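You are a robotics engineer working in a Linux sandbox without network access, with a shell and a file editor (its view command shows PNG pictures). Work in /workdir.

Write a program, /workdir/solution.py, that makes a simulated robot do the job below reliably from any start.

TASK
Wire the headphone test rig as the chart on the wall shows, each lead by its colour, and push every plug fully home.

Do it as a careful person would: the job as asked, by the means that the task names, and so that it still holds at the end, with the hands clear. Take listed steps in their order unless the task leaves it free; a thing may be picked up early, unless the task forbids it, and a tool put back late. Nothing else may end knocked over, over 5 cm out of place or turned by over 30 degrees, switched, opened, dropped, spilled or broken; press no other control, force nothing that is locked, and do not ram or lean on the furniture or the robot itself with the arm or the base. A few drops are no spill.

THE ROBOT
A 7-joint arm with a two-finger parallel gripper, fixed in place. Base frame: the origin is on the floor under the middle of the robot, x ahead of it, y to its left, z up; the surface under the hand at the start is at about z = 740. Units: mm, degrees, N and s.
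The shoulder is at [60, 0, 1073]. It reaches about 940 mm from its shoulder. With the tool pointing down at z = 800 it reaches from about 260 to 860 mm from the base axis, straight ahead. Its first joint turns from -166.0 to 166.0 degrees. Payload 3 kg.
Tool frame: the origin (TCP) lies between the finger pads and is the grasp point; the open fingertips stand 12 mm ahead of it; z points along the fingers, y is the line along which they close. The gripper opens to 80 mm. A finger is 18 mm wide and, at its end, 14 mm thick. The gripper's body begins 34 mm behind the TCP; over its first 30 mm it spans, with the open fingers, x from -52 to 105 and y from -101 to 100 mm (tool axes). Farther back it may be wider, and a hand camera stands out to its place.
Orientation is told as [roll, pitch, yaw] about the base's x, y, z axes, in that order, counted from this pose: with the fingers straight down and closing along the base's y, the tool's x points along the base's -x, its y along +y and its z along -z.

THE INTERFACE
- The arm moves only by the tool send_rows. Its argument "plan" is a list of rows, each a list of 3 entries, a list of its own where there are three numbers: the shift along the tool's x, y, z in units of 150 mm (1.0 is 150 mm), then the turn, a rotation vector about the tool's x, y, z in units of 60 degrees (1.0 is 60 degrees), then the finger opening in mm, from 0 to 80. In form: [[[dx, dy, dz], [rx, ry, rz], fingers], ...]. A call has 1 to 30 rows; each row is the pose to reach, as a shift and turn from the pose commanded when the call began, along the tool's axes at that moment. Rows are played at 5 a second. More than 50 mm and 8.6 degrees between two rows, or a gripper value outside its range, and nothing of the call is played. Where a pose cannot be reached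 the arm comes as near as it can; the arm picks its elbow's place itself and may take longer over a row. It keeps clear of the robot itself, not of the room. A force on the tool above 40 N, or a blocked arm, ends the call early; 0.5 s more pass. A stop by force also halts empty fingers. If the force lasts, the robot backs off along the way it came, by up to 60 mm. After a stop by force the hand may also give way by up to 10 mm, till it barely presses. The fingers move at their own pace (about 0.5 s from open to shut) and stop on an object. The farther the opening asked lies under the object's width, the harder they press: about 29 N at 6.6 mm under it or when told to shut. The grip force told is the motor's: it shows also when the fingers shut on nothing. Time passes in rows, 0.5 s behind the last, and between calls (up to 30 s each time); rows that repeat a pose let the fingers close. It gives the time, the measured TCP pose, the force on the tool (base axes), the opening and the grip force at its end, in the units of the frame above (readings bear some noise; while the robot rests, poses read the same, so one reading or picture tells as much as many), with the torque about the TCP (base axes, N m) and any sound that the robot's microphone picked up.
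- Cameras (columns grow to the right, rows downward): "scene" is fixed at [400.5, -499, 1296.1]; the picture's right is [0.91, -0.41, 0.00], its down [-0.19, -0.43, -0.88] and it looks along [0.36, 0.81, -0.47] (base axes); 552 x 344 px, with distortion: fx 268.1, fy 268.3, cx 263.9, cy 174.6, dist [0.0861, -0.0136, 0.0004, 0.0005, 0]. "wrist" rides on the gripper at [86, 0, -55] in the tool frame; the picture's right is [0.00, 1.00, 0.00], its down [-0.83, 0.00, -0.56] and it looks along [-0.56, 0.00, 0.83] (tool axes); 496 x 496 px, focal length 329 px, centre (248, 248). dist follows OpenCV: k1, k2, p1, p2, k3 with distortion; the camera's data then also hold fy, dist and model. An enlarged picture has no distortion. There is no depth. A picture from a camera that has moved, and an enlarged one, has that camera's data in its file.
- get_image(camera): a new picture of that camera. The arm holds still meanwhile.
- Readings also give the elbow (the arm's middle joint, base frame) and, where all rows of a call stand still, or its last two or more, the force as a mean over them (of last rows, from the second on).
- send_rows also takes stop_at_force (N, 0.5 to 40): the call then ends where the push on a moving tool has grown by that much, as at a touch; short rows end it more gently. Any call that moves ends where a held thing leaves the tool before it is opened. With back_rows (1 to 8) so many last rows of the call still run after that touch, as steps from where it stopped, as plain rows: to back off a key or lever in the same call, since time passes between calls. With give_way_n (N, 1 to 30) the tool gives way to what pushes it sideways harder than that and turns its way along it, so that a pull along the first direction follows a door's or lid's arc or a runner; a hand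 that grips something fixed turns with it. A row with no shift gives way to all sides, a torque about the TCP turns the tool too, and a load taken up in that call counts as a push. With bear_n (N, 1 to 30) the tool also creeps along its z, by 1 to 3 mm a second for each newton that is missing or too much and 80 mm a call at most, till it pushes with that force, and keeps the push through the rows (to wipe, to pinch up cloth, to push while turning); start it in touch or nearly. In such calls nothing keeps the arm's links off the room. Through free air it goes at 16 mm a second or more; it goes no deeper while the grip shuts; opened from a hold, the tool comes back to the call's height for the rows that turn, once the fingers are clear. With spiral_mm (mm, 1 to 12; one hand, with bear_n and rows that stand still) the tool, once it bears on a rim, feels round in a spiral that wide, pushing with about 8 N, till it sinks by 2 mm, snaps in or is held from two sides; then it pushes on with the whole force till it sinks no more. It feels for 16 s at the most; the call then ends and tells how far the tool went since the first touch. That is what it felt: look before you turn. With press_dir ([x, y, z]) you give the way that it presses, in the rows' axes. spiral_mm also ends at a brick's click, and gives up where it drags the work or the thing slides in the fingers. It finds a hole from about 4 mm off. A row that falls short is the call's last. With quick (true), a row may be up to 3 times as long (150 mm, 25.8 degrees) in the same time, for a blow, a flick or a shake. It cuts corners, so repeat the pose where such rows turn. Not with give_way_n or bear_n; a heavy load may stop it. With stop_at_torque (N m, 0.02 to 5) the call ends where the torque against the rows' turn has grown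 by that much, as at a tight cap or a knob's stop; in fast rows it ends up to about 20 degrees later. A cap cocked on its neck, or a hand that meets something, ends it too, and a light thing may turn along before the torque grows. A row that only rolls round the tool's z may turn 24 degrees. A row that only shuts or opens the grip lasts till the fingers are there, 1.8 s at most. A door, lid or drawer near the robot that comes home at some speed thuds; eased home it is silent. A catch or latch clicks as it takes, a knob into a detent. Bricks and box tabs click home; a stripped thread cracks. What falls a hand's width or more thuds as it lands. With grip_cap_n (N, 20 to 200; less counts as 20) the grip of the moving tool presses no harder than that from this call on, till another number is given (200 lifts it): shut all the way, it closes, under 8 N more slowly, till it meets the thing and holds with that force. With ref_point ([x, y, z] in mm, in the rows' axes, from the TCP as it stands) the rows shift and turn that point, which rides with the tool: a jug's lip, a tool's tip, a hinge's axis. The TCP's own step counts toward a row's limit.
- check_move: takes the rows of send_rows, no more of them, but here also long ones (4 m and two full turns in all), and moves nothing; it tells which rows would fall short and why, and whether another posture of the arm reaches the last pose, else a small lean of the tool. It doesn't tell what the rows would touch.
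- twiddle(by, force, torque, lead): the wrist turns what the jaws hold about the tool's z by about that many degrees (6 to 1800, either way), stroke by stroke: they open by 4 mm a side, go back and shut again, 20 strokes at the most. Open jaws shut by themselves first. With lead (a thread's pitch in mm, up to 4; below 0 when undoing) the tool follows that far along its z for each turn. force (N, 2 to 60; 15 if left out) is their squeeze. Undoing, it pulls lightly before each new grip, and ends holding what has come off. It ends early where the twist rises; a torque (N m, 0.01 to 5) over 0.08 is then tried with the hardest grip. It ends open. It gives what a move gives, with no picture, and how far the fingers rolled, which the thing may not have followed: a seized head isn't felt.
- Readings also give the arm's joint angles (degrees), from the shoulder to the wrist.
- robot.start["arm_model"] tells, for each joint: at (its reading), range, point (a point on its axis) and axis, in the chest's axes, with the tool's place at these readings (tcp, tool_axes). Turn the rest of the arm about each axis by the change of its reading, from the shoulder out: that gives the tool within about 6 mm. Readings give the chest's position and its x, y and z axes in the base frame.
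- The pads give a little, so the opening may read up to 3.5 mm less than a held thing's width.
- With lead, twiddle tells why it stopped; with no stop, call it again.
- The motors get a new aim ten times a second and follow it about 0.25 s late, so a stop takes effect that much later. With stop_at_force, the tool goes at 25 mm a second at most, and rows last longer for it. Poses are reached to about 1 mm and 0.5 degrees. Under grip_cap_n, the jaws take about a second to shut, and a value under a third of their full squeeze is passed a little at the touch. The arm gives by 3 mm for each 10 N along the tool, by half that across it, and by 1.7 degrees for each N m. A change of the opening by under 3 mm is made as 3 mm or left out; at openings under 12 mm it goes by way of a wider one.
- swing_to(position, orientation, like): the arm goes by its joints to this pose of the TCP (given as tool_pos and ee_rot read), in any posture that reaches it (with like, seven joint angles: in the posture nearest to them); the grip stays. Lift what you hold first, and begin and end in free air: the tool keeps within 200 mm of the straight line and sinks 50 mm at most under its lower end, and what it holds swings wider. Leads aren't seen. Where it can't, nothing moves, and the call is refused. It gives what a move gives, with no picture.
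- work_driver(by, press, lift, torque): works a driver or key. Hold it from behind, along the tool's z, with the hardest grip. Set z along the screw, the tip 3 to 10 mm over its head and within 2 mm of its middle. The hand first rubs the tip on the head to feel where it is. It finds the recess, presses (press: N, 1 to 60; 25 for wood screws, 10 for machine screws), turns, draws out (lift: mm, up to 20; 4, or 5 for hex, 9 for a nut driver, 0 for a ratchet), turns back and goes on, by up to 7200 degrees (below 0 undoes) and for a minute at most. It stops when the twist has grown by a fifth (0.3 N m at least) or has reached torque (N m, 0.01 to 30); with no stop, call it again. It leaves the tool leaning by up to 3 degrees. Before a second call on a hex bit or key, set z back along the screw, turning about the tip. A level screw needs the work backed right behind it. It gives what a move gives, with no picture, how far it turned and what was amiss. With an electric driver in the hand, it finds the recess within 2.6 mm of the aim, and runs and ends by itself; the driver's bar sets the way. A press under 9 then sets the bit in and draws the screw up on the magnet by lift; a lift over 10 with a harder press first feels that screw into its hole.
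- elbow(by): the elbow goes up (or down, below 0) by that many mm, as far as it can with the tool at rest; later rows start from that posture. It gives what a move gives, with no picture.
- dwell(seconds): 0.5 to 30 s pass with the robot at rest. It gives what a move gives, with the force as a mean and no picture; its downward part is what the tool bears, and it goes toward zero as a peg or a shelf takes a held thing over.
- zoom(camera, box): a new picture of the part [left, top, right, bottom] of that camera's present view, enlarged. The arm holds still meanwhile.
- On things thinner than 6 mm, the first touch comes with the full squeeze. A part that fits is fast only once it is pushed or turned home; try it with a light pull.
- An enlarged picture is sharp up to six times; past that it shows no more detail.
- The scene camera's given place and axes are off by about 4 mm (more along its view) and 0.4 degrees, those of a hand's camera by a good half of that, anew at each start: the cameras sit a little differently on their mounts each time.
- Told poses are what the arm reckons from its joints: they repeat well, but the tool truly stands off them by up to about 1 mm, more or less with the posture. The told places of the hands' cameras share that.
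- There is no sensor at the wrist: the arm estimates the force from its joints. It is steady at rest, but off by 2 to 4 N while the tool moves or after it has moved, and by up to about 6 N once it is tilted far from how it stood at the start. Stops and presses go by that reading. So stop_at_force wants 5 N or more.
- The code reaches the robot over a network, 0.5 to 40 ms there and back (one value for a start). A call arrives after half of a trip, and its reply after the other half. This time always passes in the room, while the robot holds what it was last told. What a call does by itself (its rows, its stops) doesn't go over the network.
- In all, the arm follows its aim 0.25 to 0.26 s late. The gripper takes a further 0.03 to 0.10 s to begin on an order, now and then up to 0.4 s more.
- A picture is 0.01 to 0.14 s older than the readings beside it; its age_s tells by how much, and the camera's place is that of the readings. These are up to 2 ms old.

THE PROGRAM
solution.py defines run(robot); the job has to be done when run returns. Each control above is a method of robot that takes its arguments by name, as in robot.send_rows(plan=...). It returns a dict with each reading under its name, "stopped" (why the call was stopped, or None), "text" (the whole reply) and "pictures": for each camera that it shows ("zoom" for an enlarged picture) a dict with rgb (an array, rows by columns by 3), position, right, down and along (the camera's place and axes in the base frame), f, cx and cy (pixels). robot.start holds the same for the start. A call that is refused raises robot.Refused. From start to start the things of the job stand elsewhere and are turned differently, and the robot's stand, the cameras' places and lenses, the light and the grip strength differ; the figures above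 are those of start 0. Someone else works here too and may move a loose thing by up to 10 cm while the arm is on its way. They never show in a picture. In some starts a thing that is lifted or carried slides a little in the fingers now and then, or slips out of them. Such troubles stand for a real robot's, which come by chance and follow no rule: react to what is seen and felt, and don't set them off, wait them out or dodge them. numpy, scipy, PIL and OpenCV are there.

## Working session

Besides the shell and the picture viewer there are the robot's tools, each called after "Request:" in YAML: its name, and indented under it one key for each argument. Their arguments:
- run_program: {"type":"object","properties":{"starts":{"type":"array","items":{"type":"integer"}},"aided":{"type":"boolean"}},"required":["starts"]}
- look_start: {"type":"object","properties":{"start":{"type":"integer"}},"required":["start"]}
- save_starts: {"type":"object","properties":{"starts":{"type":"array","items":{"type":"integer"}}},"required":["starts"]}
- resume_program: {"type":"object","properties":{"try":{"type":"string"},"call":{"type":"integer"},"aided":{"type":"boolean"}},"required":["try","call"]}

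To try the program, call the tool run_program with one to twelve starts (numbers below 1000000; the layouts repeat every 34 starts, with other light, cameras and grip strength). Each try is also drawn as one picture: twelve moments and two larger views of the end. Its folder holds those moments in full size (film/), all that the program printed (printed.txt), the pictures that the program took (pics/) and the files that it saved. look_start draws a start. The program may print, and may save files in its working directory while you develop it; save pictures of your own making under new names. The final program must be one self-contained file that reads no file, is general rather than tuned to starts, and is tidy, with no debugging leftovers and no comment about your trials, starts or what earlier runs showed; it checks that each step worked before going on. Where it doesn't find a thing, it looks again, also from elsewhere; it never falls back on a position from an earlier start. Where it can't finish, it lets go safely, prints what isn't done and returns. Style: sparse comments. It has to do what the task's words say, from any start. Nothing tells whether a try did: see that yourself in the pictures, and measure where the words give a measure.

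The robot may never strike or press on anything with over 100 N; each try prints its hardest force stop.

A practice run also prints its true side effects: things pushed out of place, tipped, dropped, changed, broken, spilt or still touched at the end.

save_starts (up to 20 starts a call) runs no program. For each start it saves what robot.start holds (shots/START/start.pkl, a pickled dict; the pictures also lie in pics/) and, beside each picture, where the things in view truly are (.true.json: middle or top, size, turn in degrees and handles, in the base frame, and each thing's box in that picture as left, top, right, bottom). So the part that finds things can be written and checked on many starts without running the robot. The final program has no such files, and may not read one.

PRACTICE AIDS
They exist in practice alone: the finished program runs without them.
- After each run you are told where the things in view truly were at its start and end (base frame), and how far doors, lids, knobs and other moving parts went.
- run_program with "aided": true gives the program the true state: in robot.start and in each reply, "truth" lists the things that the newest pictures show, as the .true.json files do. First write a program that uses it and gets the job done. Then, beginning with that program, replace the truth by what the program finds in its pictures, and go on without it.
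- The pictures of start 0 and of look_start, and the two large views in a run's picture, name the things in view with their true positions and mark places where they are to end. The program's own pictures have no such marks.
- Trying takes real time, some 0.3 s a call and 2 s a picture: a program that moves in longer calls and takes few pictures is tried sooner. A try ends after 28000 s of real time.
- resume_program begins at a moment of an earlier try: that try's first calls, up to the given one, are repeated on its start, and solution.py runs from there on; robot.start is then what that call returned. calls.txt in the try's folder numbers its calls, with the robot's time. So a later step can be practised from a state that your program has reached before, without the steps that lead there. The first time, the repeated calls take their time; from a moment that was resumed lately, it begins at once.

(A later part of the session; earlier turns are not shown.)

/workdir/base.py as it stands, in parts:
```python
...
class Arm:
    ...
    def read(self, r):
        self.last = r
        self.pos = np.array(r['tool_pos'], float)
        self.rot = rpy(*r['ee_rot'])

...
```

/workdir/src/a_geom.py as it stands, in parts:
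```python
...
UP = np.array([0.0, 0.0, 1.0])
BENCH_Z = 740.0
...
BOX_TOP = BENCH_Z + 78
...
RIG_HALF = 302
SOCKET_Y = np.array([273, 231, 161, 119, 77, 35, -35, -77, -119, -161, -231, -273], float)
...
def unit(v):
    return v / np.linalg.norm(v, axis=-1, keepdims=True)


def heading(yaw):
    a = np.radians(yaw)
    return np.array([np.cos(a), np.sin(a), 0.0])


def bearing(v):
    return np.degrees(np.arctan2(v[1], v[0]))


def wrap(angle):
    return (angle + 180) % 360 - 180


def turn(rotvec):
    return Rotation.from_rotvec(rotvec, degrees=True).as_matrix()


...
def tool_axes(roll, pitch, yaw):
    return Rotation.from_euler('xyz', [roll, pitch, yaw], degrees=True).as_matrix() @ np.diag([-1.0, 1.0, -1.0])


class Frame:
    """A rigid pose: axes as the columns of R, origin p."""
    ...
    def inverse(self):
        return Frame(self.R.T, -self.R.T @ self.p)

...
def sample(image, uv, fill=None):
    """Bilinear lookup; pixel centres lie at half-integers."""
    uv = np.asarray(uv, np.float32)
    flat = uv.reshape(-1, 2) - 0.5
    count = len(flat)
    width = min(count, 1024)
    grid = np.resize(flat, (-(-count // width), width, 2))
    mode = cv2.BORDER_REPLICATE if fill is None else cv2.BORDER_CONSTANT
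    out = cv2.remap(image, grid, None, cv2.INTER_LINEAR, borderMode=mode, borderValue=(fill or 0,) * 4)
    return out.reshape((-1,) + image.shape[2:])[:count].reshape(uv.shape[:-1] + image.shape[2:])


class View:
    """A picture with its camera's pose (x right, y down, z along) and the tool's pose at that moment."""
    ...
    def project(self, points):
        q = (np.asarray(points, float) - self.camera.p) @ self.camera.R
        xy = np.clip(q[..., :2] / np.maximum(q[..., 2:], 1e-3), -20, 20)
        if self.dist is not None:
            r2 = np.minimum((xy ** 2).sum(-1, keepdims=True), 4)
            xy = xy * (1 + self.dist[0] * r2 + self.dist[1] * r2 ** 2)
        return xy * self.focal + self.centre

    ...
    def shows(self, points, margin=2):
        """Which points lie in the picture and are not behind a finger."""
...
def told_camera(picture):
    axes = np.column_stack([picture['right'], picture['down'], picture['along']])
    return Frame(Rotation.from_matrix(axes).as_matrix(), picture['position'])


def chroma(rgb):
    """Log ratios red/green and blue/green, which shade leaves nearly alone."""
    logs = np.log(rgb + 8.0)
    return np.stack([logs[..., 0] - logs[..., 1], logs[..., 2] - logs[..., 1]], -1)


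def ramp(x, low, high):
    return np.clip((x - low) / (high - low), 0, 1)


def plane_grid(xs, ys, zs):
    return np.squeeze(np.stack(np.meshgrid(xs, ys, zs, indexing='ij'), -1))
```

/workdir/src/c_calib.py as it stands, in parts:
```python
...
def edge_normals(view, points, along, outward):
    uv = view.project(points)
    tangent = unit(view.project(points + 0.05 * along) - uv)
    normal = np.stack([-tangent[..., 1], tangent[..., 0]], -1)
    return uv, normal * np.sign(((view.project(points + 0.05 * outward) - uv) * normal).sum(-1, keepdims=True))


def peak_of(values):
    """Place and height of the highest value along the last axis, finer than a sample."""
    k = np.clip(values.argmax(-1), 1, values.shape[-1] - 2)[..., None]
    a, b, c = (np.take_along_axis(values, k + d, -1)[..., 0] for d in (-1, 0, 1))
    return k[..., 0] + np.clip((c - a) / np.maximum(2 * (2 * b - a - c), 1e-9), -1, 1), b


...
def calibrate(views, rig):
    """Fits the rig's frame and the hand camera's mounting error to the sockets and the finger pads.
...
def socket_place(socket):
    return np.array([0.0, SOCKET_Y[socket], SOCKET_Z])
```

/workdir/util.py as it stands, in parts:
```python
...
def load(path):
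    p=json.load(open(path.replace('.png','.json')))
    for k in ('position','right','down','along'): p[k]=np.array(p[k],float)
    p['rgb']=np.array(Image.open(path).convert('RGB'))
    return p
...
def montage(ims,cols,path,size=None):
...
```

View /workdir/view/m.png

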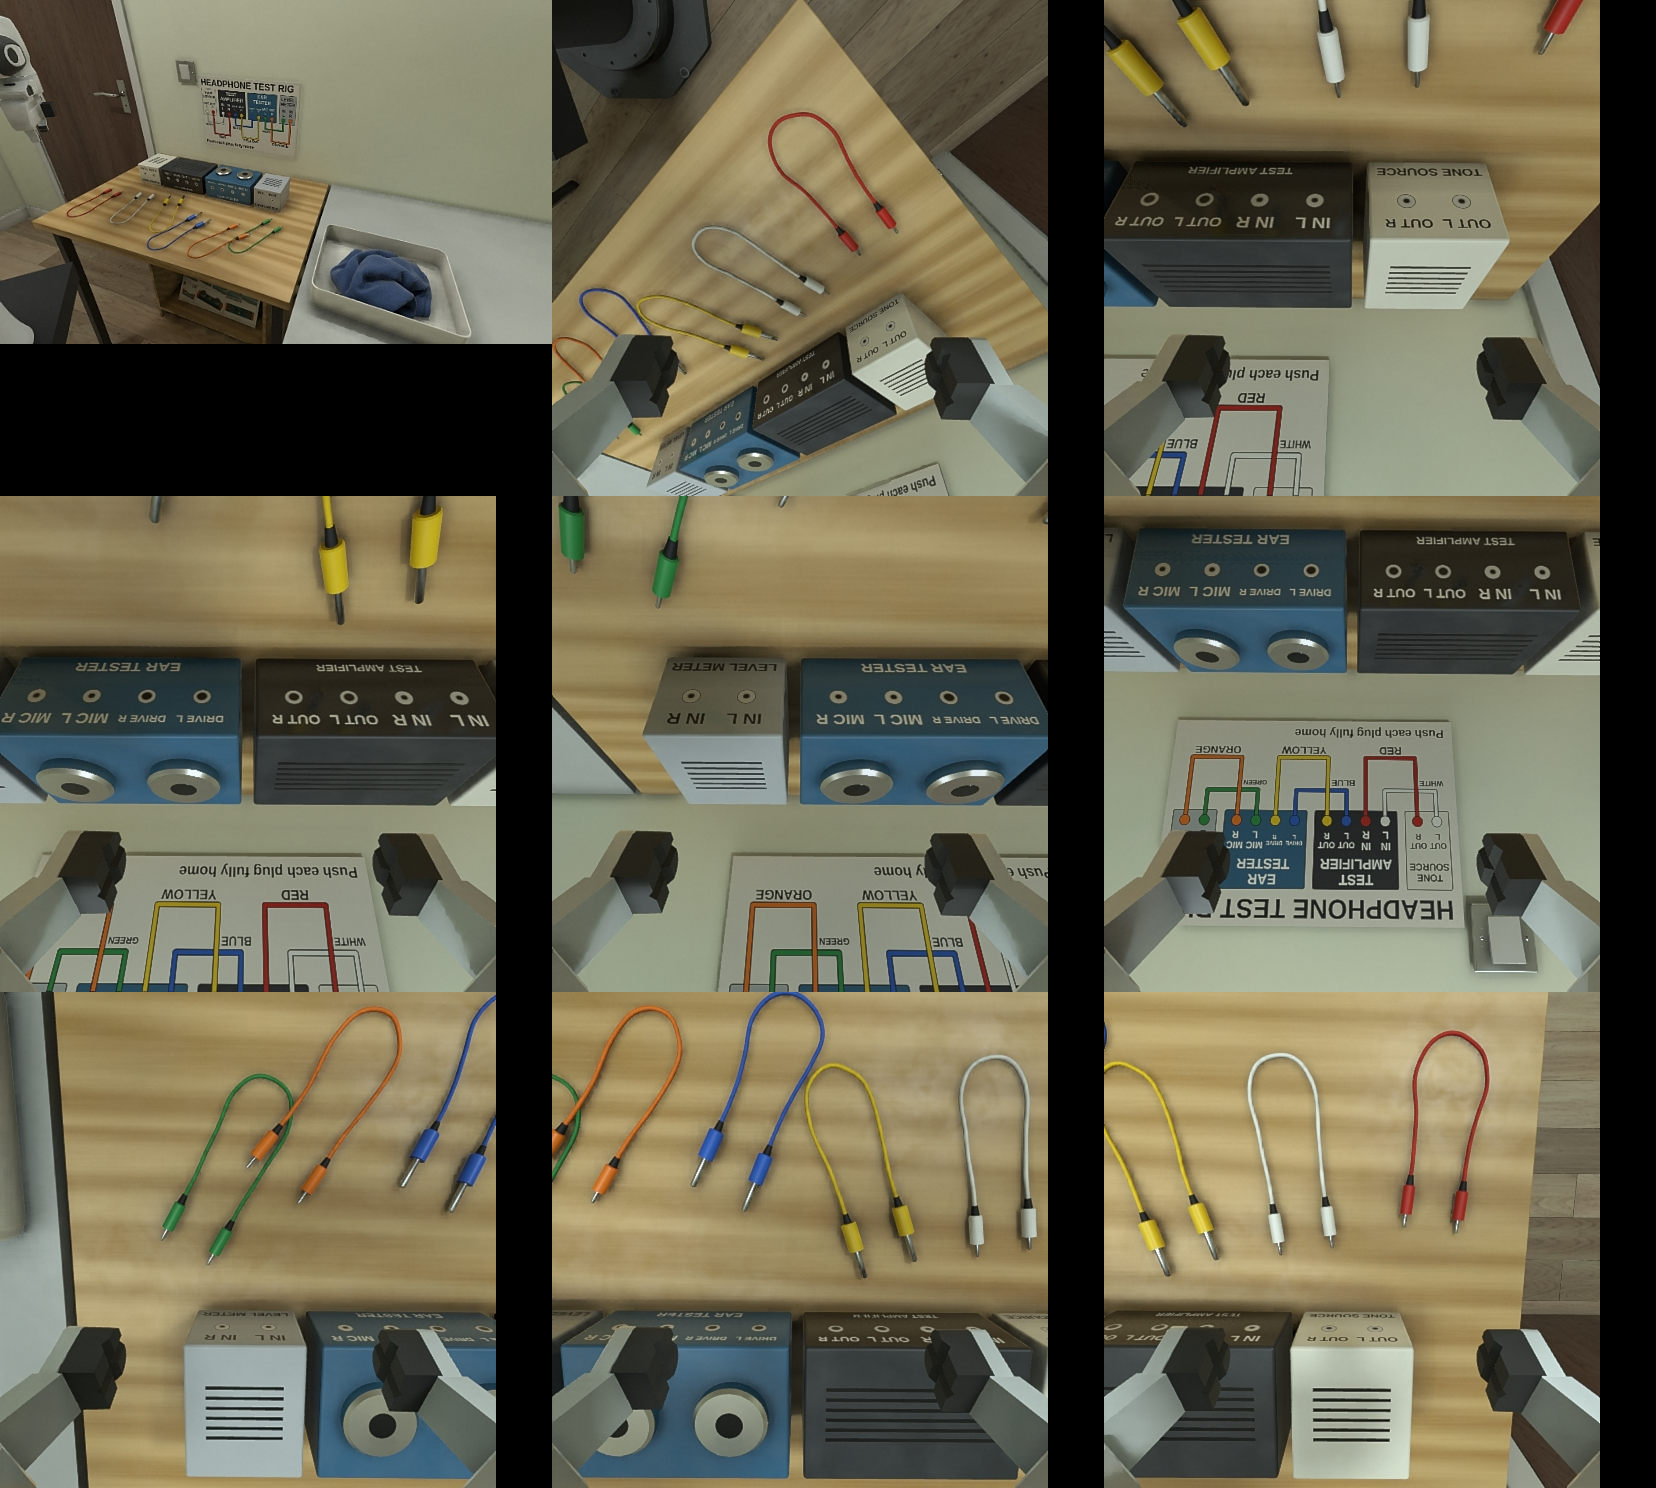

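```bash
cd /workdir && cat > t_wb.py <<'E'
from util import *
import glob
exec(open('src/a_geom.py').read())
rigs=pickle.load(open('rigs.pkl','rb'))
for s in (0,5,8,13,19,23):
    rig=Frame(*rigs[s]) 
    out=[]
    for f in sorted(glob.glob(f'runs/009_start{s}/pics/*wrist.png')):
        p=load(f); v=View(p, rig.inverse()@told_camera(p))
        b=plane_grid(np.arange(-300,-20,8),np.arange(-400,400,8),[740]); uv=v.project(b); m=v.shows(b)&(uv[...,1]<320)
        rgb=sample(v.rgb,uv[m]); c=np.median(chroma(rgb),0)
        out.append('%.2f %.2f %3d'%(*c,np.median(rgb.mean(-1))))
    print(s,' | '.join(out))
zs=[]
for s in range(24):
    t=json.load(open(f'shots/{s}/pics/000_scene.true.json'))
    if s==0: print(str(t)[:900])
ims=[load(f'shots/{s}/pics/000_scene.png')['rgb'] for s in range(24)]
montage(ims,4,'view/m.png',(414,258))
print([ (Frame(*rigs[s]).inverse()(load(f'shots/{s}/pics/000_scene.png')['position'])).round().tolist() for s in range(24)])
E
python3 t_wb.py
```

```text
Traceback (most recent call last):
  File "/workdir/t_wb.py", line 11, in <module>
    rgb=sample(v.rgb,uv[m]); c=np.median(chroma(rgb),0)
  File "<string>", line 82, in sample
ZeroDivisionError: integer division or modulo by zero
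```

View /workdir/view/m.png

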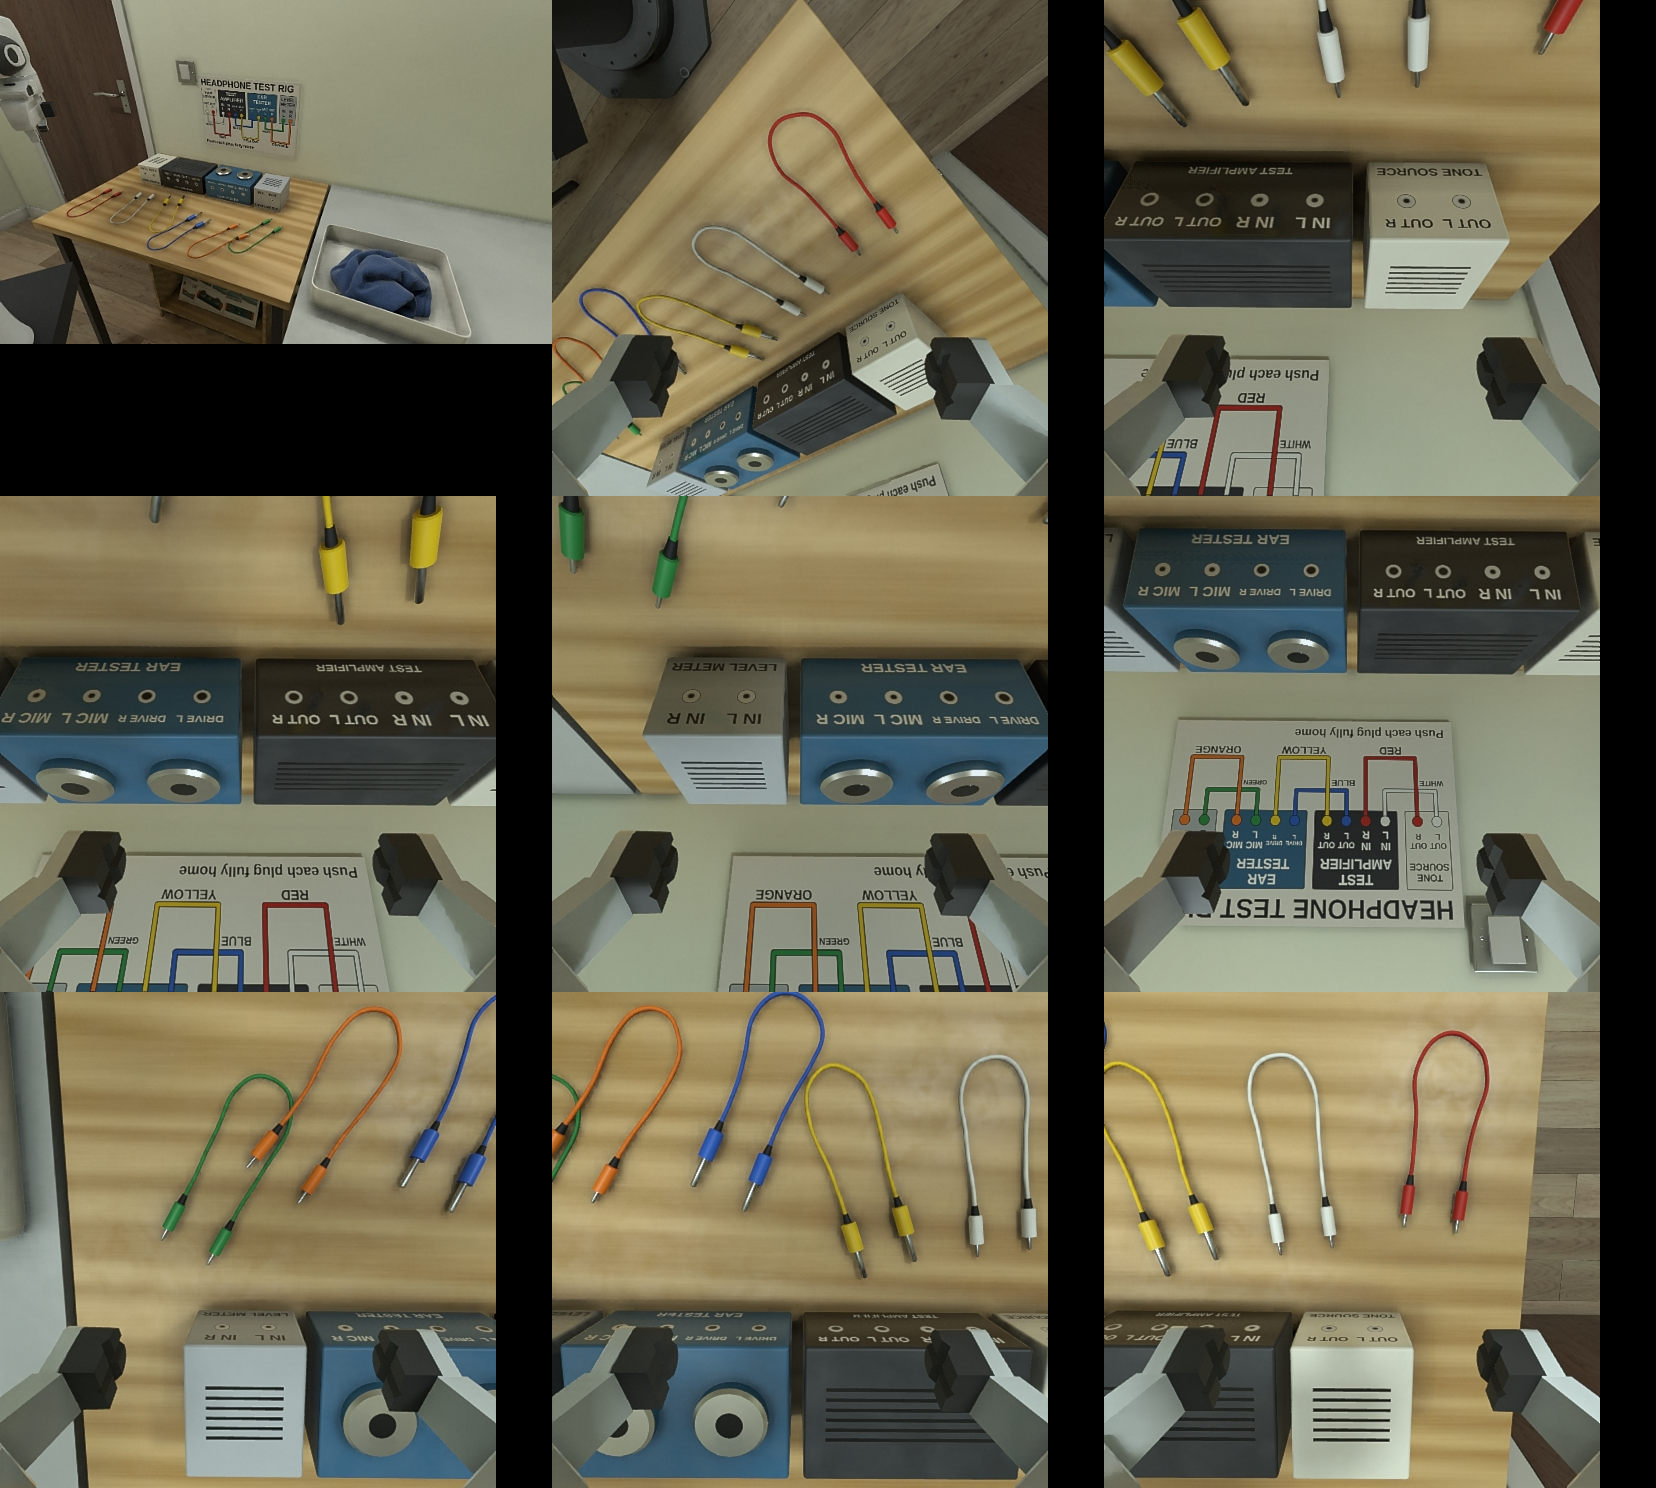

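```bash
cd /workdir && python3 - <<'E'
s=open('src/a_geom.py').read()
s=s.replace("""    width = min(count, 1024)
    grid = np.resize(flat, (-(-count // width), width, 2))
""","""    width = min(count, 1023) + 1
    grid = np.resize(flat, (count // width + 1, width, 2))
""")
open('src/a_geom.py','w').write(s)
E
rm view/m.png; python3 t_wb.py 2>&1 | grep -v -i warn
```

```text
  return _methods._mean(a, axis=axis, dtype=dtype,
  ret = um.true_divide(
  ret = ret.dtype.type(ret / rcount)
Traceback (most recent call last):
  File "/workdir/t_wb.py", line 12, in <module>
    out.append('%.2f %.2f %3d'%(*c,np.median(rgb.mean(-1))))
               ~~~~~~~~~~~~~~~^~~~~~~~~~~~~~~~~~~~~~~~~~~~~
ValueError: cannot convert float NaN to integer
```

View /workdir/view/m.png

```text
The path /workdir/view/m.png does not exist. Please provide a valid path.
```

```bash
cd /workdir && sed -i 's/%3d/%3.0f/' t_wb.py; python3 -W ignore t_wb.py 2>&1
```

```text
0 0.11 -0.33 121 | 0.12 -0.36 120 | 0.12 -0.35 116 | 0.12 -0.36 124 | nan nan nan | 0.11 -0.35 126 | 0.11 -0.34 132 | 0.11 -0.33 148
5 0.18 -0.39 169 | 0.19 -0.40 146 | 0.19 -0.40 145 | 0.19 -0.41 151 | nan nan nan | 0.18 -0.40 144 | 0.18 -0.38 142 | 0.18 -0.37 147
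8 0.17 -0.30 180 | 0.18 -0.33 161 | 0.18 -0.32 167 | 0.18 -0.32 178 | nan nan nan | 0.18 -0.33 167 | 0.18 -0.33 158 | 0.18 -0.32 170
13 0.18 -0.39 137 | 0.19 -0.41 131 | 0.19 -0.39 139 | 0.19 -0.39 142 | nan nan nan | 0.19 -0.39 154 | 0.19 -0.39 133 | 0.18 -0.38 138
19 0.19 -0.39 134 | 0.19 -0.40 118 | 0.19 -0.40 124 | 0.19 -0.40 137 | nan nan nan | 0.19 -0.39 120 | 0.18 -0.38 124 | 0.18 -0.38 132
23 0.15 -0.36 129 | 0.15 -0.36 110 | 0.15 -0.36 119 | 0.16 -0.37 132 | nan nan nan | 0.15 -0.35 149 | 0.14 -0.35 120 | 0.14 -0.34 149
{'time_s': 0.0, 'things': [{'name': 'white lead', 'centre': [292.0, 399.0, 743.0], 'corners': [[243.0, 365.0, 742.0], [273.0, 342.0, 742.0], [357.0, 443.0, 746.0], [315.0, 474.0, 746.0]], 'top_z': 746.0, 'box': [110, 199, 148, 224]}, {'name': 'white plug', 'centre': [329.0, 494.0, 746.0], 'size': [12.0, 12.0, 52.0], 'yaw': -37.0, 'tilt': 90, 'foot_top_z': [740.0, 752.0], 'box': [134, 191, 143, 200]}, {'name': 'white plug', 'centre': [371.0, 462.0, 746.0], 'size': [12.0, 12.0, 52.0], 'yaw': -37.0, 'tilt': 90, 'foot_top_z': [740.0, 752.0], 'box': [147, 193, 155, 201]}, {'name': 'red lead', 'centre': [168.0, 492.0, 743.0], 'corners': [[140.0, 442.0, 742.0], [241.0, 518.0, 746.0], [208.0, 558.0, 746.0], [115.0, 479.0, 742.0]], 'top_z': 746.0, 'box': [66, 194, 111, 217]}, {'name': 'red plug', 'centre': [227.0, 573.0, 746.0], 'size': [12.0, 12.0, 52.0], 'yaw': -51.0, 'tilt': 90, 'foot_top_z': 
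[[-740.0, -526.0, 1296.0], [-855.0, -580.0, 1456.0], [-106.0, 414.0, 1296.0], [-34.0, 181.0, 1456.0], [-111.0, 562.0, 1456.0], [-223.0, 530.0, 1296.0], [-845.0, -342.0, 1454.0], [-670.0, 655.0, 1456.0], [21.0, 338.0, 1456.0], [-693.0, -420.0, 1296.0], [-1138.0, -173.0, 1456.0], [-1089.0, -186.0, 1296.0], [-952.0, -636.0, 1456.0], [-855.0, -573.0, 1456.0], [-817.0, -399.0, 1456.0], [68.0, 494.0, 1296.0], [-867.0, -398.0, 1296.0], [-812.0, -241.0, 1296.0], [-851.0, -534.0, 1456.0], [-323.0, 428.0, 1296.0], [-872.0, -293.0, 1456.0], [-161.0, 460.0, 1296.0], [-273.0, 580.0, 1456.0], [-1139.0, -118.0, 1456.0]]
```

View /workdir/view/m.png

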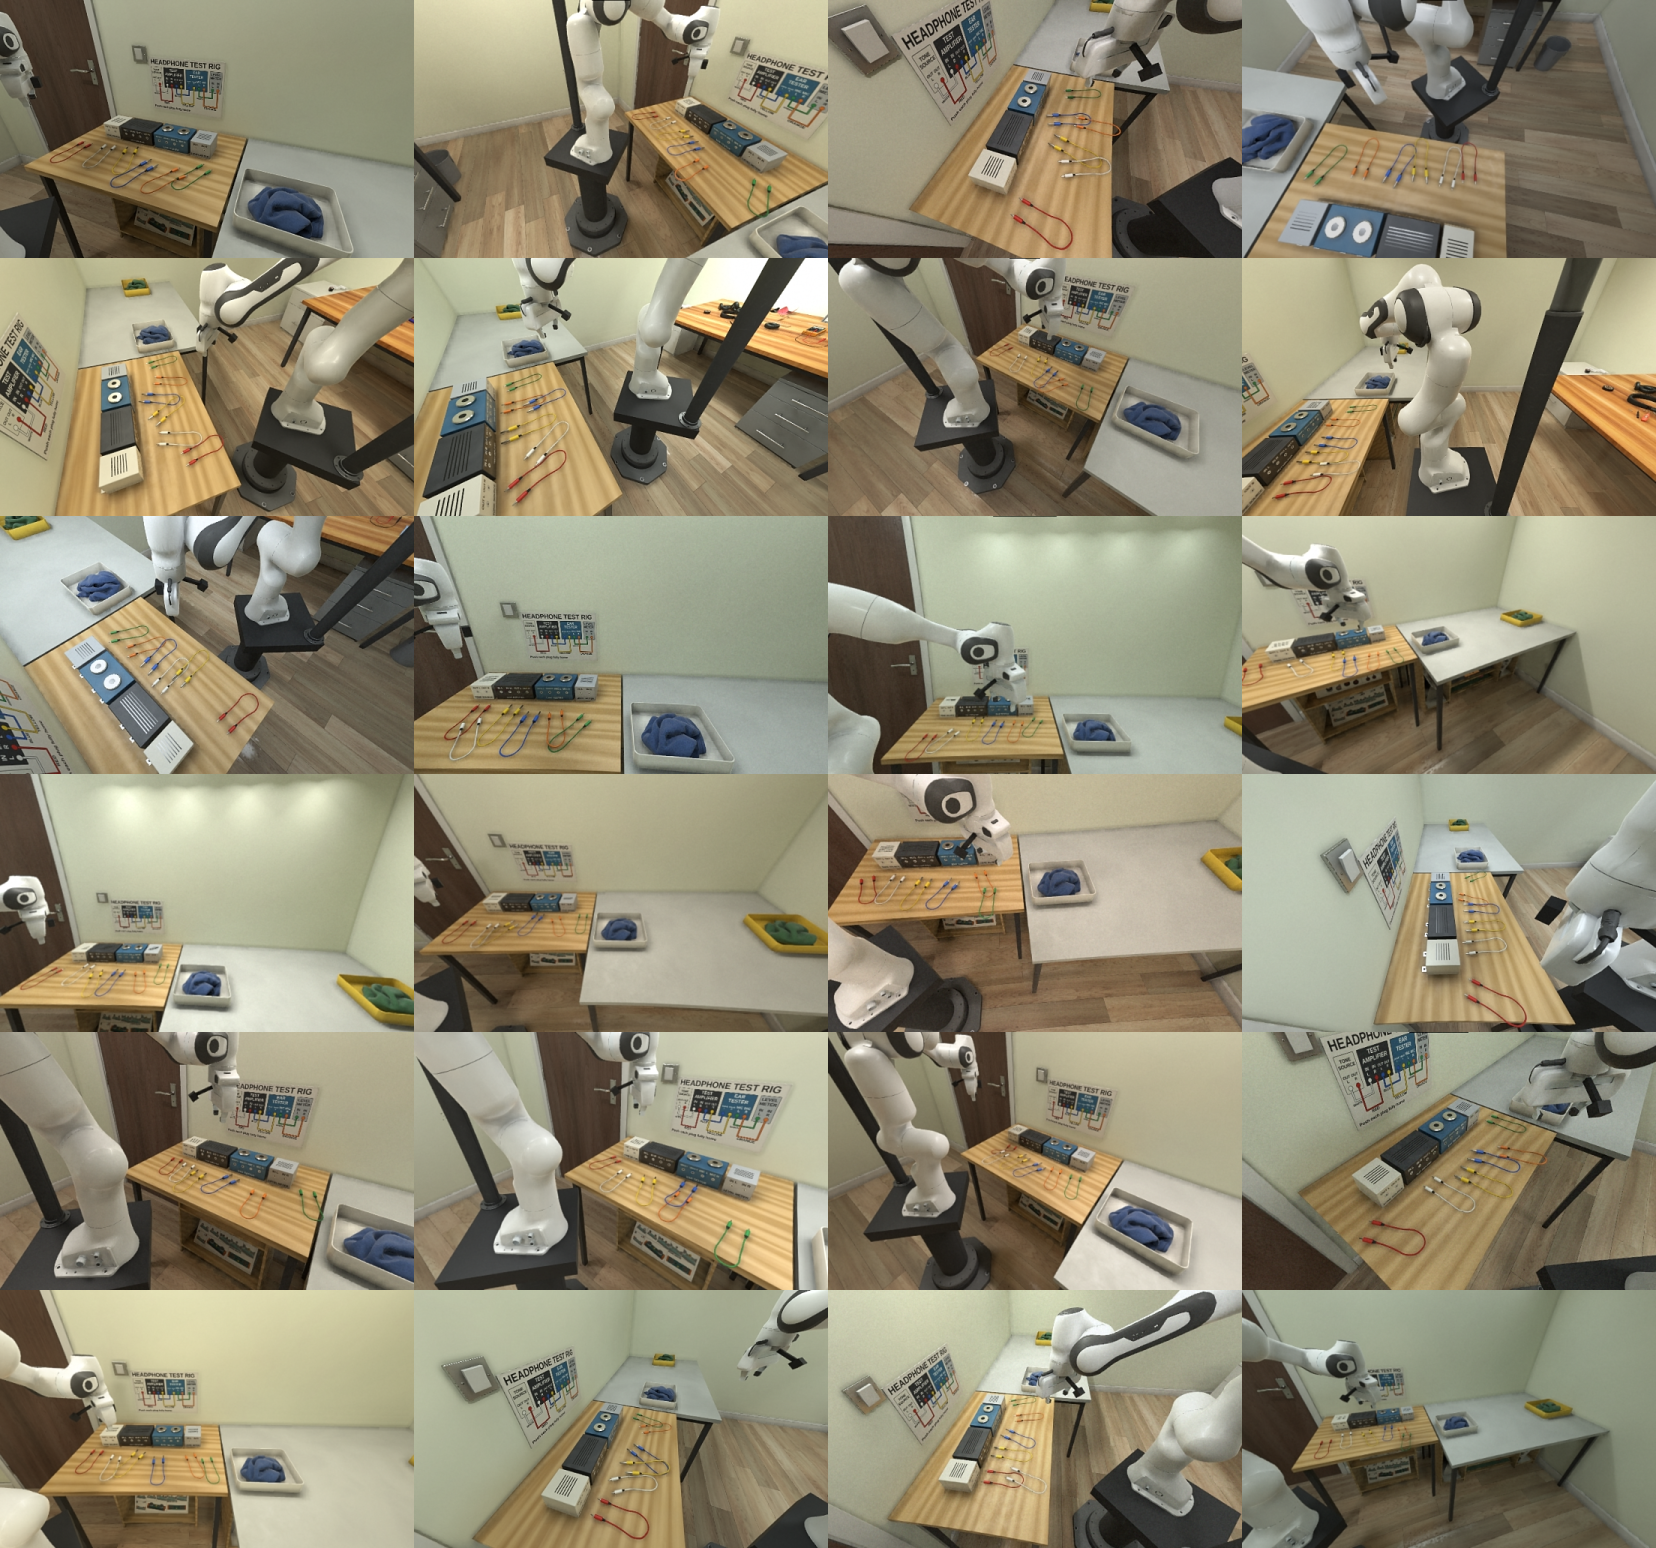

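```bash
cd /workdir && cat > t_chart0.py <<'E'
from util import *
import glob
exec(open('src/a_geom.py').read())
org={0:(556.4,399.5),5:(593.5,433.5),8:(629.2,397.3),13:(591.9,363.5),19:(592.1,432.0),23:(731.5,290.9)}
ims=[]
for s in org:
    rig=Frame(turn(UP*45),(*org[s],0))
    f=sorted(glob.glob(f'runs/009_start{s}/pics/*wrist.png'))[4]
    p=load(f); v=View(p, rig.inverse()@told_camera(p))
    g=plane_grid([260],np.arange(250,-310,-1.),np.arange(1100,850,-1.))
    ims.append(sample(v.rgb,v.project(g)).transpose(1,0,2).astype(np.uint8))
montage(ims,2,'view/m.png')
E
python3 t_chart0.py
```

```text
(no output)
```

View /workdir/view/m.png

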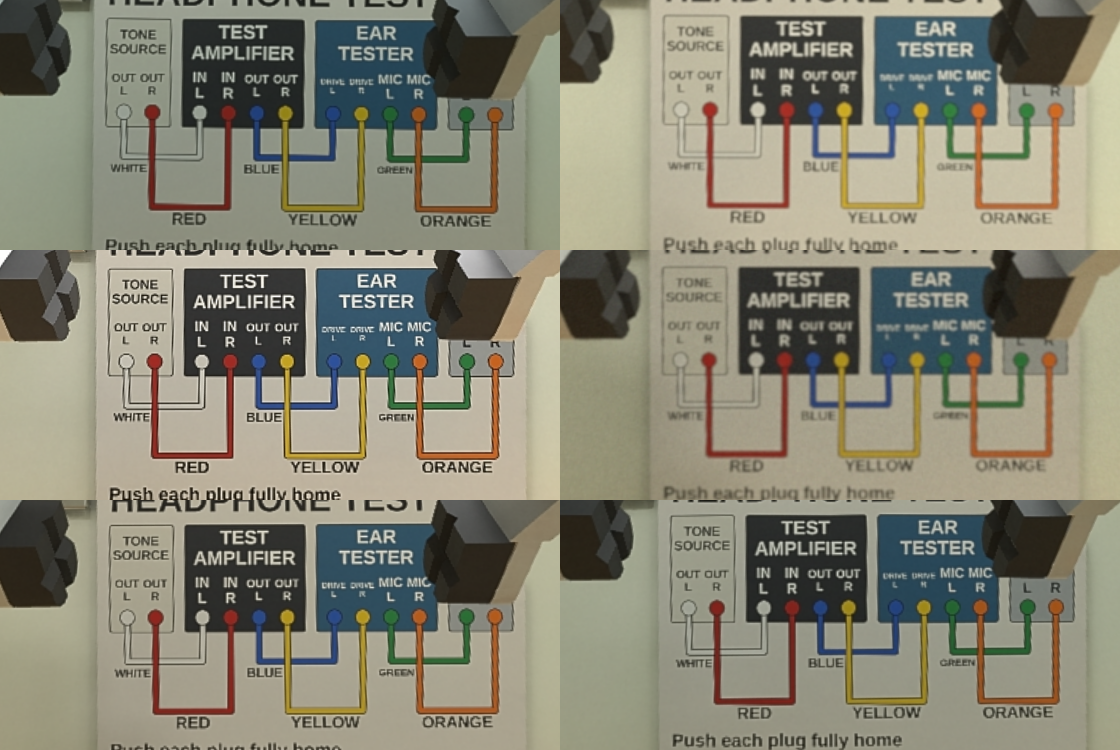

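```bash
cd /workdir && cat > src/d_chart.py <<'E'
# Chroma of each lead, counted from that of the bench's wood.
COLOURS = {'white': (-0.16, 0.29), 'red': (0.89, 0.15), 'blue': (-0.57, 0.89),
           'yellow': (-0.02, -0.91), 'green': (-0.73, -0.20), 'orange': (0.41, -0.41)}
WALL_X = 260


def wood_colour(views):
    bench = plane_grid(np.arange(-300, -20, 8), np.arange(-400, 400, 8), [BENCH_Z])
    return np.median(np.concatenate([sample(view.rgb, view.project(bench[view.shows(bench)])) for view in views]), 0)


def read_chart(view, wood):
    """Finds the chart's row of dots, spaced like the sockets. Gives {colour: its two sockets}, or None."""
    cell = 1.5
    wall = plane_grid([WALL_X], np.arange(-450, 450, cell), np.arange(BOX_TOP, BOX_TOP + 450, cell))
    rgb = cv2.GaussianBlur(sample(view.rgb, view.project(wall)), (0, 0), 1.5)
    logs = cv2.blur(np.log(rgb + 20), (5, 5))
    contrast = np.minimum(*(np.linalg.norm(logs - np.roll(logs, side, 0), axis=-1) for side in (-9, 9)))
    contrast = np.where(view.shows(wall), np.minimum(contrast, 1.2), -5)
    best = (0, None)
    for scale in np.arange(0.5, 0.9, 0.005):
        dots = np.round((SOCKET_Y - SOCKET_Y[-1]) * scale / cell).astype(int)
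        score = sum(contrast[dot:len(contrast) - dots[0] + dot] for dot in dots)
        across, height = np.unravel_index(score.argmax(), score.shape)
        if score.max() > best[0]:
            best = (score.max(), rgb[across + dots, height])
    if best[1] is None:
        return None
    tints = chroma(best[1]) - chroma(wood)
    nearest = np.linalg.norm(tints[:, None] - np.array(list(COLOURS.values())), axis=-1).argmin(1)
    wiring = {colour: np.flatnonzero(nearest == k).tolist() for k, colour in enumerate(COLOURS)}
    return wiring if all(len(sockets) == 2 for sockets in wiring.values()) else None
E
cat > src/e_plugs.py <<'E'
BOOT = 10
CABLE_RADIUS = 2


class Plug:
    """A plug: the centre of its coloured body, and its axis toward the pin."""

    def __init__(self, colour, wide, centre=(0, 0, 0), axis=(1, 0, 0)):
        self.colour, self.wide = colour, wide
        self.radius, self.half, self.pin = (7, 15, 28) if wide else (6, 14, 14)
        self.centre, self.axis = np.array(centre, float), np.array(axis, float)

    def at(self, centre, axis):
        return Plug(self.colour, self.wide, centre, axis)

    def moved(self, frame):
        return self.at(frame(self.centre), frame.R @ self.axis)

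    def seated(self, socket):
        return self.at(socket_place(socket) - self.half * heading(0), heading(0))

    def along(self, distance):
        return self.centre + np.multiply.outer(distance, self.axis)

    @property
    def tip(self):
        return self.along(self.half + self.pin)

    @property
    def yaw(self):
        return bearing(self.axis)


class Tints:
    """Per pixel of a view, from 0 to 1: how much it is of each lead's colour, and how dark."""

    def __init__(self, view, wood):
        self.view = view
        smooth = cv2.GaussianBlur(view.rgb, (0, 0), 0.8)
        self.chroma = chroma(smooth) - chroma(wood).astype(np.float32)
        self.level = smooth.max(-1) / np.float32(wood.max())
        self.maps = {'dark': ramp(self.level, 0.55, 0.3)}

    def map(self, colour):
        if colour not in self.maps:
            goal = np.array(COLOURS[colour], np.float32)
            share = self.chroma @ goal / (goal @ goal)
            cosine = self.chroma @ unit(goal) / np.maximum(np.linalg.norm(self.chroma, axis=-1), 1e-3)
            like = ramp(share, 0.2, 0.75) * ramp(cosine, 0.85, 0.94)
            if colour == 'white':
                like *= ramp(share, 2.0, 1.5) * ramp(self.level, 0.35, 0.5)
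            if colour == 'blue':
                like *= ramp(share, 0.38, 0.5)
            self.maps[colour] = like.astype(np.float32)
        return self.maps[colour]

    def at(self, colour, points):
        return sample(self.map(colour), self.view.project(points), fill=0)


def plug_scores(tints, kind, centres, axes):
    """For each pose: how well the body matches, and how well the boot and the cable behind it."""
    ray = unit(centres - tints.view.camera.p)
    across = unit(np.cross(axes, ray))
    slant = np.minimum(np.abs((axes * ray).sum(-1, keepdims=True)), 0.9)
    end = kind.half + 2.5 + kind.radius * slant / np.sqrt(1 - slant ** 2)

    def mean(colour, alongs, asides):
        return np.mean([tints.at(colour, centres + a * axes + b * across) for a in alongs for b in asides], 0)

    colour, r, stops = kind.colour, kind.radius, np.linspace(-0.85, 0.85, 6) * kind.half
    body = (mean(colour, stops, (-0.6 * r, 0, 0.6 * r)) - 0.6 * mean(colour, stops, (-r - 2.5, r + 2.5))
            - 0.4 * mean(colour, (-end, end), (-0.6 * r, 0.6 * r)))
    cable = np.max([mean(colour, -kind.half - BOOT - np.array([3, 6, 9]), [b]) for b in (-2, 0, 2)], 0)
    tail = (mean('dark', -kind.half - np.array([3, 5, 7]), (-1.5, 1.5)) + cable) / 2
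    return body, tail


def find_plugs(tints, kind):
    """The plugs of one colour that lie on the bench in this view, best first."""
    view = tints.view
    grid = plane_grid(np.arange(-340, 160, 1.5), np.arange(-520, 480, 1.5), [BENCH_Z + kind.radius])
    thick = cv2.blur(tints.at(kind.colour, grid), (5, 5))
    places = grid[(thick > 0.65) & (cv2.blur(thick, (21, 21)) < 0.85)]
    places = places[view.shows(places, 10) & ((places[:, 0] < -4) | (np.abs(places[:, 1]) > RIG_HALF + 4))]
    yaws = np.array([heading(yaw) for yaw in range(0, 360, 10)])
    centres, axes = np.repeat(places, len(yaws), 0), np.tile(yaws, (len(places), 1))
    body, tail = plug_scores(tints, kind, centres, axes)
    score = np.where((body > 0.6) & (tail > 0.35), body + 0.5 * tail, 0)
    plugs = []
    while score.any():
        best = score.argmax()
        plugs.append(kind.at(centres[best], axes[best]))
        trace('  found', kind.colour, centres[best].round(), round(plugs[-1].yaw), body[best].round(2), tail[best].round(2))
        offset = centres - centres[best]
        score[np.hypot(offset @ axes[best] / 2.5, offset @ np.cross(UP, axes[best])) < 9] = 0
    return plugs


def outline(plug, view, swell=0.0):
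    """Points on the outline of the plug's body in a view: (points, ways along the outline, ways out of it)."""
    ray = unit(plug.centre - view.camera.p)
    across = unit(np.cross(plug.axis, ray))
    over = np.cross(plug.axis, across)
    radius, parts = plug.radius + swell, []
    for side in (-1, 1):
        parts += [(plug.along(a) + side * radius * across, plug.axis, side * across)
                  for a in np.linspace(-0.85, 0.85, 10) * plug.half]
        far = side * (ray @ plug.axis) > 0
        for a in np.radians([35, 50, 65, 80, 100, 115, 130, 145] if far else [25, 35, 145, 155]):
            bulge = over if far else -over
            parts.append((plug.along(side * (plug.half + swell)) + radius * (np.cos(a) * across + np.sin(a) * bulge),
                          np.cos(a) * bulge - np.sin(a) * across, side * plug.axis))
    return np.array(parts).transpose(1, 0, 2)


def find_outline(tints, plug, span):
    """Looks for the body's edge within `span` of its outline. Gives (pixels, edge normals, weights)."""
    view = tints.view
    points, along, outward = outline(plug, view)
    uv, normal = edge_normals(view, points, along, outward)
    scale = view.focal[0] / ((plug.centre - view.camera.p) @ view.camera.R[:, 2])
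    steps = np.arange(-span - 1, span + 1.01, 0.1)
    profile = sample(tints.map(plug.colour), uv[:, None] + scale * steps[:, None] * normal[:, None])
    place, drop = peak_of(-ndimage.gaussian_filter1d(profile, 5, order=1, mode='nearest')[:, 10:-10])
    found = uv + scale * (0.1 * place - span)[:, None] * normal
    inside = ((uv > 3) & (uv < view.size - 3)).all(-1)
    return found, normal / scale, ramp(drop, 0.012, 0.035) * inside


def fit_plug(sights, plug, slack, spans=(4, 2, 1.2)):
    """Fits the plug's pose to its outline in the views.

    slack tells how far it may be off: along, aside, in height, in yaw and in tilt.
    Gives (plug, share of the outline that was found where the fit puts it)."""
    aside = unit(np.cross(UP, plug.axis))
    ways = np.array([plug.axis, aside, np.cross(plug.axis, aside)])
    slack = np.concatenate([slack, [0.25]])

    def posed(x):
        return plug.at(plug.centre + x[:3] @ ways, unit(plug.axis + np.radians(x[3:5]) @ ways[1:]))

    def errors(x, edges):
        return np.array([((tints.view.project(outline(posed(x), tints.view, x[5])[0]) - uv) * normal).sum(1)
                         for tints, (uv, normal, _) in zip(sights, edges)])

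    def misfit(z, edges, weights):
        e = errors(z * slack, edges) / 0.3
        return np.concatenate([z, (weights * np.sign(e) * np.sqrt(np.log1p(e ** 2))).ravel()])

    z = np.zeros(6)
    for span in spans:
        edges = [find_outline(tints, posed(z * slack), span) for tints in sights]
        weights = np.array([edge[2] for edge in edges])
        z = least_squares(misfit, z, args=(edges, weights), xtol=1e-3, ftol=1e-3, max_nfev=15).x
    good = (np.abs(errors(z * slack, edges)) < 0.7) * weights
    trace('  fit', plug.colour, (z * slack).round(1), good.mean(1).round(2))
    return posed(z * slack), good.mean(1).min()
E
cat > t_plug.py <<'E'
from util import *
import glob,time
def trace(*a): pass
for f in sorted(glob.glob('src/[a-e]_*.py')): exec(open(f).read())
rigs=pickle.load(open('rigs.pkl','rb'))
for s in (0,5,8,13,19,23):
    st=pickle.load(open(f'shots/{s}/start.pkl','rb'))
    mount=Frame(tool_axes(*st['ee_rot']),st['tool_pos']).inverse()@told_camera(st['pictures']['wrist'])
    rig=Frame(*rigs[s]); rig.p[2]=0
    ps=[load(f) for f in sorted(glob.glob(f'runs/009_start{s}/pics/*wrist.png'))]
    def mk(p,err=Frame()):
        t=rig.inverse()@told_camera(p); return View(p,t@err,t@mount.inverse(),80)
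    fr,err,seen=calibrate([mk(p) for p in ps[1:5]],Frame())
    rig=rig@fr; vs=[mk(p,err) for p in ps]
    wood=wood_colour(vs[5:]); t0=time.time()
    print(s,rig.p.round(1),len(seen),read_chart(vs[4],wood),time.time()-t0)
    truth={}
    for c in ('scene','wrist'):
        for t in json.load(open(f'shots/{s}/pics/000_{c}.true.json'))['things']:
            if 'plug' in t['name']: truth[tuple(t['centre'])]=t
    E=[]; t0=time.time(); n=0
    for v in vs[5:]:
        T=Tints(v,wood)
        for c in COLOURS:
            k=Plug(c,c in('blue','yellow'))
            for p in find_plugs(T,k):
                q,g=fit_plug([T],p,[3,3,0.01,10,0.01]); n+=1
                b,tl=plug_scores(T,k,q.centre[None],q.axis[None])
                best=None
                for t in truth.values():
                    if t['name']==c+' plug':
                        ax=heading(t['yaw']+90); tp=k.at(np.array(t['centre'])-ax*(9 if k.wide else 2),ax).moved(rig.inverse())
                        if np.linalg.norm(tp.centre-q.centre)<25: best=tp
                if best is None: print('  no truth',c,q.centre.round(),round(q.yaw),b.round(2),tl.round(2),round(g,2))
                else: E.append([*(q.centre-best.centre),wrap(q.yaw-best.yaw),b[0],tl[0],g])
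    E=np.array(E); print('  n',n,'mean',E.mean(0).round(2),'sd',E.std(0).round(2),'min',E.min(0).round(2),'t',time.time()-t0)
E
python3 t_plug.py
```

```text
0 [5.563e+02 3.995e+02 4.000e-01] 12 {'white': [0, 2], 'red': [1, 3], 'blue': [4, 6], 'yellow': [5, 7], 'green': [8, 10], 'orange': [9, 11]} 0.08970355987548828
  no truth white [-290. -454.  746.] -91 [0.62] [0.39] 0.07
  no truth orange [-167. -235.  746.] -40 [1.] [1.] 0.94
  no truth orange [-135. -187.  746.] -33 [1.] [1.] 0.88
  no truth orange [-134. -186.  746.] -33 [0.99] [1.] 0.84
  n 20 mean [-0.44  1.01  0.38 -0.28  0.93  0.96  0.8 ] sd [1.21 0.95 0.   0.89 0.08 0.06 0.09] min [-3.18 -1.3   0.38 -3.18  0.75  0.82  0.65] t 3.139902353286743
5 [ 5.935e+02  4.335e+02 -5.000e-01] 12 {'white': [0, 2], 'red': [1, 3], 'blue': [4, 6], 'yellow': [5, 7], 'green': [8, 10], 'orange': [9, 11]} 0.08266043663024902
  no truth white [-281. -443.  746.] 180 [0.51] [0.5] 0.28
  no truth orange [-47. -97. 746.] -7 [0.95] [0.87] 0.78
  no truth orange [ -53. -149.  746.] -7 [0.92] [0.87] 0.78
  no truth orange [ -52. -150.  746.] -7 [0.97] [0.98] 0.81
  no truth orange [-46. -98. 746.] -7 [0.99] [0.96] 0.78
  n 21 mean [-0.24 -1.33 -0.51 -0.04  0.96  0.95  0.88] sd [1.01 0.66 0.   0.51 0.05 0.06 0.12] min [-1.88 -2.55 -0.51 -1.26  0.85  0.82  0.69] t 3.0061488151550293
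8 [ 6.292e+02  3.973e+02 -3.000e-01] 12 {'white': [0, 2], 'red': [1, 3], 'blue': [4, 6], 'yellow': [5, 7], 'green': [8, 10], 'orange': [9, 11]} 0.06265377998352051
  no truth white [-285. -454.  746.] -58 [0.55] [0.17] 0.06
  no truth orange [ -88. -195.  746.] -25 [0.83] [1.] 0.87
  no truth orange [ -66. -148.  746.] -20 [0.78] [1.] 0.88
  no truth orange [ -66. -148.  746.] -21 [0.83] [0.98] 0.84
  no truth orange [ -88. -195.  746.] -25 [0.82] [0.96] 0.84
  n 21 mean [ 0.18 -2.1  -0.3  -0.01  0.93  0.99  0.79] sd [0.94 0.48 0.   0.45 0.09 0.01 0.09] min [-1.49 -3.06 -0.3  -0.63  0.73  0.94  0.62] t 2.610257863998413
13 [ 5.919e+02  3.635e+02 -3.000e-01] 12 {'white': [0, 2], 'red': [1, 3], 'blue': [4, 6], 'yellow': [5, 7], 'green': [8, 10], 'orange': [9, 11]} 0.053343772888183594
  no truth white [-285. -442.  746.] -179 [0.44] [0.5] 0.31
  no truth orange [ -96. -169.  746.] 25 [0.96] [0.96] 0.87
  no truth orange [ -74. -216.  746.] 26 [0.94] [0.93] 0.8
  no truth orange [ -97. -169.  746.] 25 [0.95] [0.93] 0.89
  no truth orange [ -75. -215.  746.] 26 [0.93] [0.92] 0.75
  n 21 mean [-0.64  1.1  -0.28  0.19  0.96  0.92  0.84] sd [1.09 0.64 0.   0.7  0.04 0.07 0.12] min [-2.54 -0.22 -0.28 -0.84  0.87  0.72  0.68] t 2.074927568435669
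19 [ 5.921e+02  4.320e+02 -2.000e-01] 12 {'white': [0, 2], 'red': [1, 3], 'blue': [4, 6], 'yellow': [5, 7], 'green': [8, 10], 'orange': [9, 11]} 0.061823129653930664
  no truth white [-300. -455.  746.] -89 [0.67] [0.28] 0.06
  no truth orange [-185. -198.  746.] 21 [0.99] [1.] 0.9
  no truth orange [-204. -150.  746.] 22 [0.97] [0.99] 0.76
  no truth orange [-204. -150.  746.] 21 [1.] [0.92] 0.97
  no truth orange [-186. -198.  746.] 21 [0.99] [0.98] 0.94
  n 21 mean [-1.99 -2.23 -0.18 -0.66  0.95  0.98  0.82] sd [0.97 1.46 0.   1.49 0.09 0.06 0.21] min [-3.55 -7.57 -0.18 -6.25  0.64  0.76  0.09] t 2.284593343734741
23 [ 7.316e+02  2.909e+02 -5.000e-01] 12 {'white': [0, 2], 'red': [1, 3], 'blue': [4, 6], 'yellow': [5, 7], 'green': [8, 10], 'orange': [9, 11]} 0.0645136833190918
  no truth white [-256. -444.  746.] 180 [0.58] [0.5] 0.31
  no truth white [-73. 235. 746.] 7 [1.] [1.] 0.94
  no truth white [-66. 184. 746.] 7 [1.] [1.] 0.87
  no truth white [-72. 235. 746.] 7 [0.99] [1.] 0.92
  no truth white [-66. 184. 746.] 8 [0.97] [0.98] 0.94
  no truth red [-125.  295.  746.] 3 [1.] [0.99] 0.92
  no truth red [-128.  347.  746.] 3 [1.] [1.] 0.96
  n 23 mean [-3.74  0.2  -0.51  0.3   0.95  0.96  0.78] sd [1.14 0.56 0.   0.99 0.07 0.05 0.13] min [-5.75 -0.91 -0.51 -1.13  0.79  0.84  0.53] t 2.3579893112182617
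```

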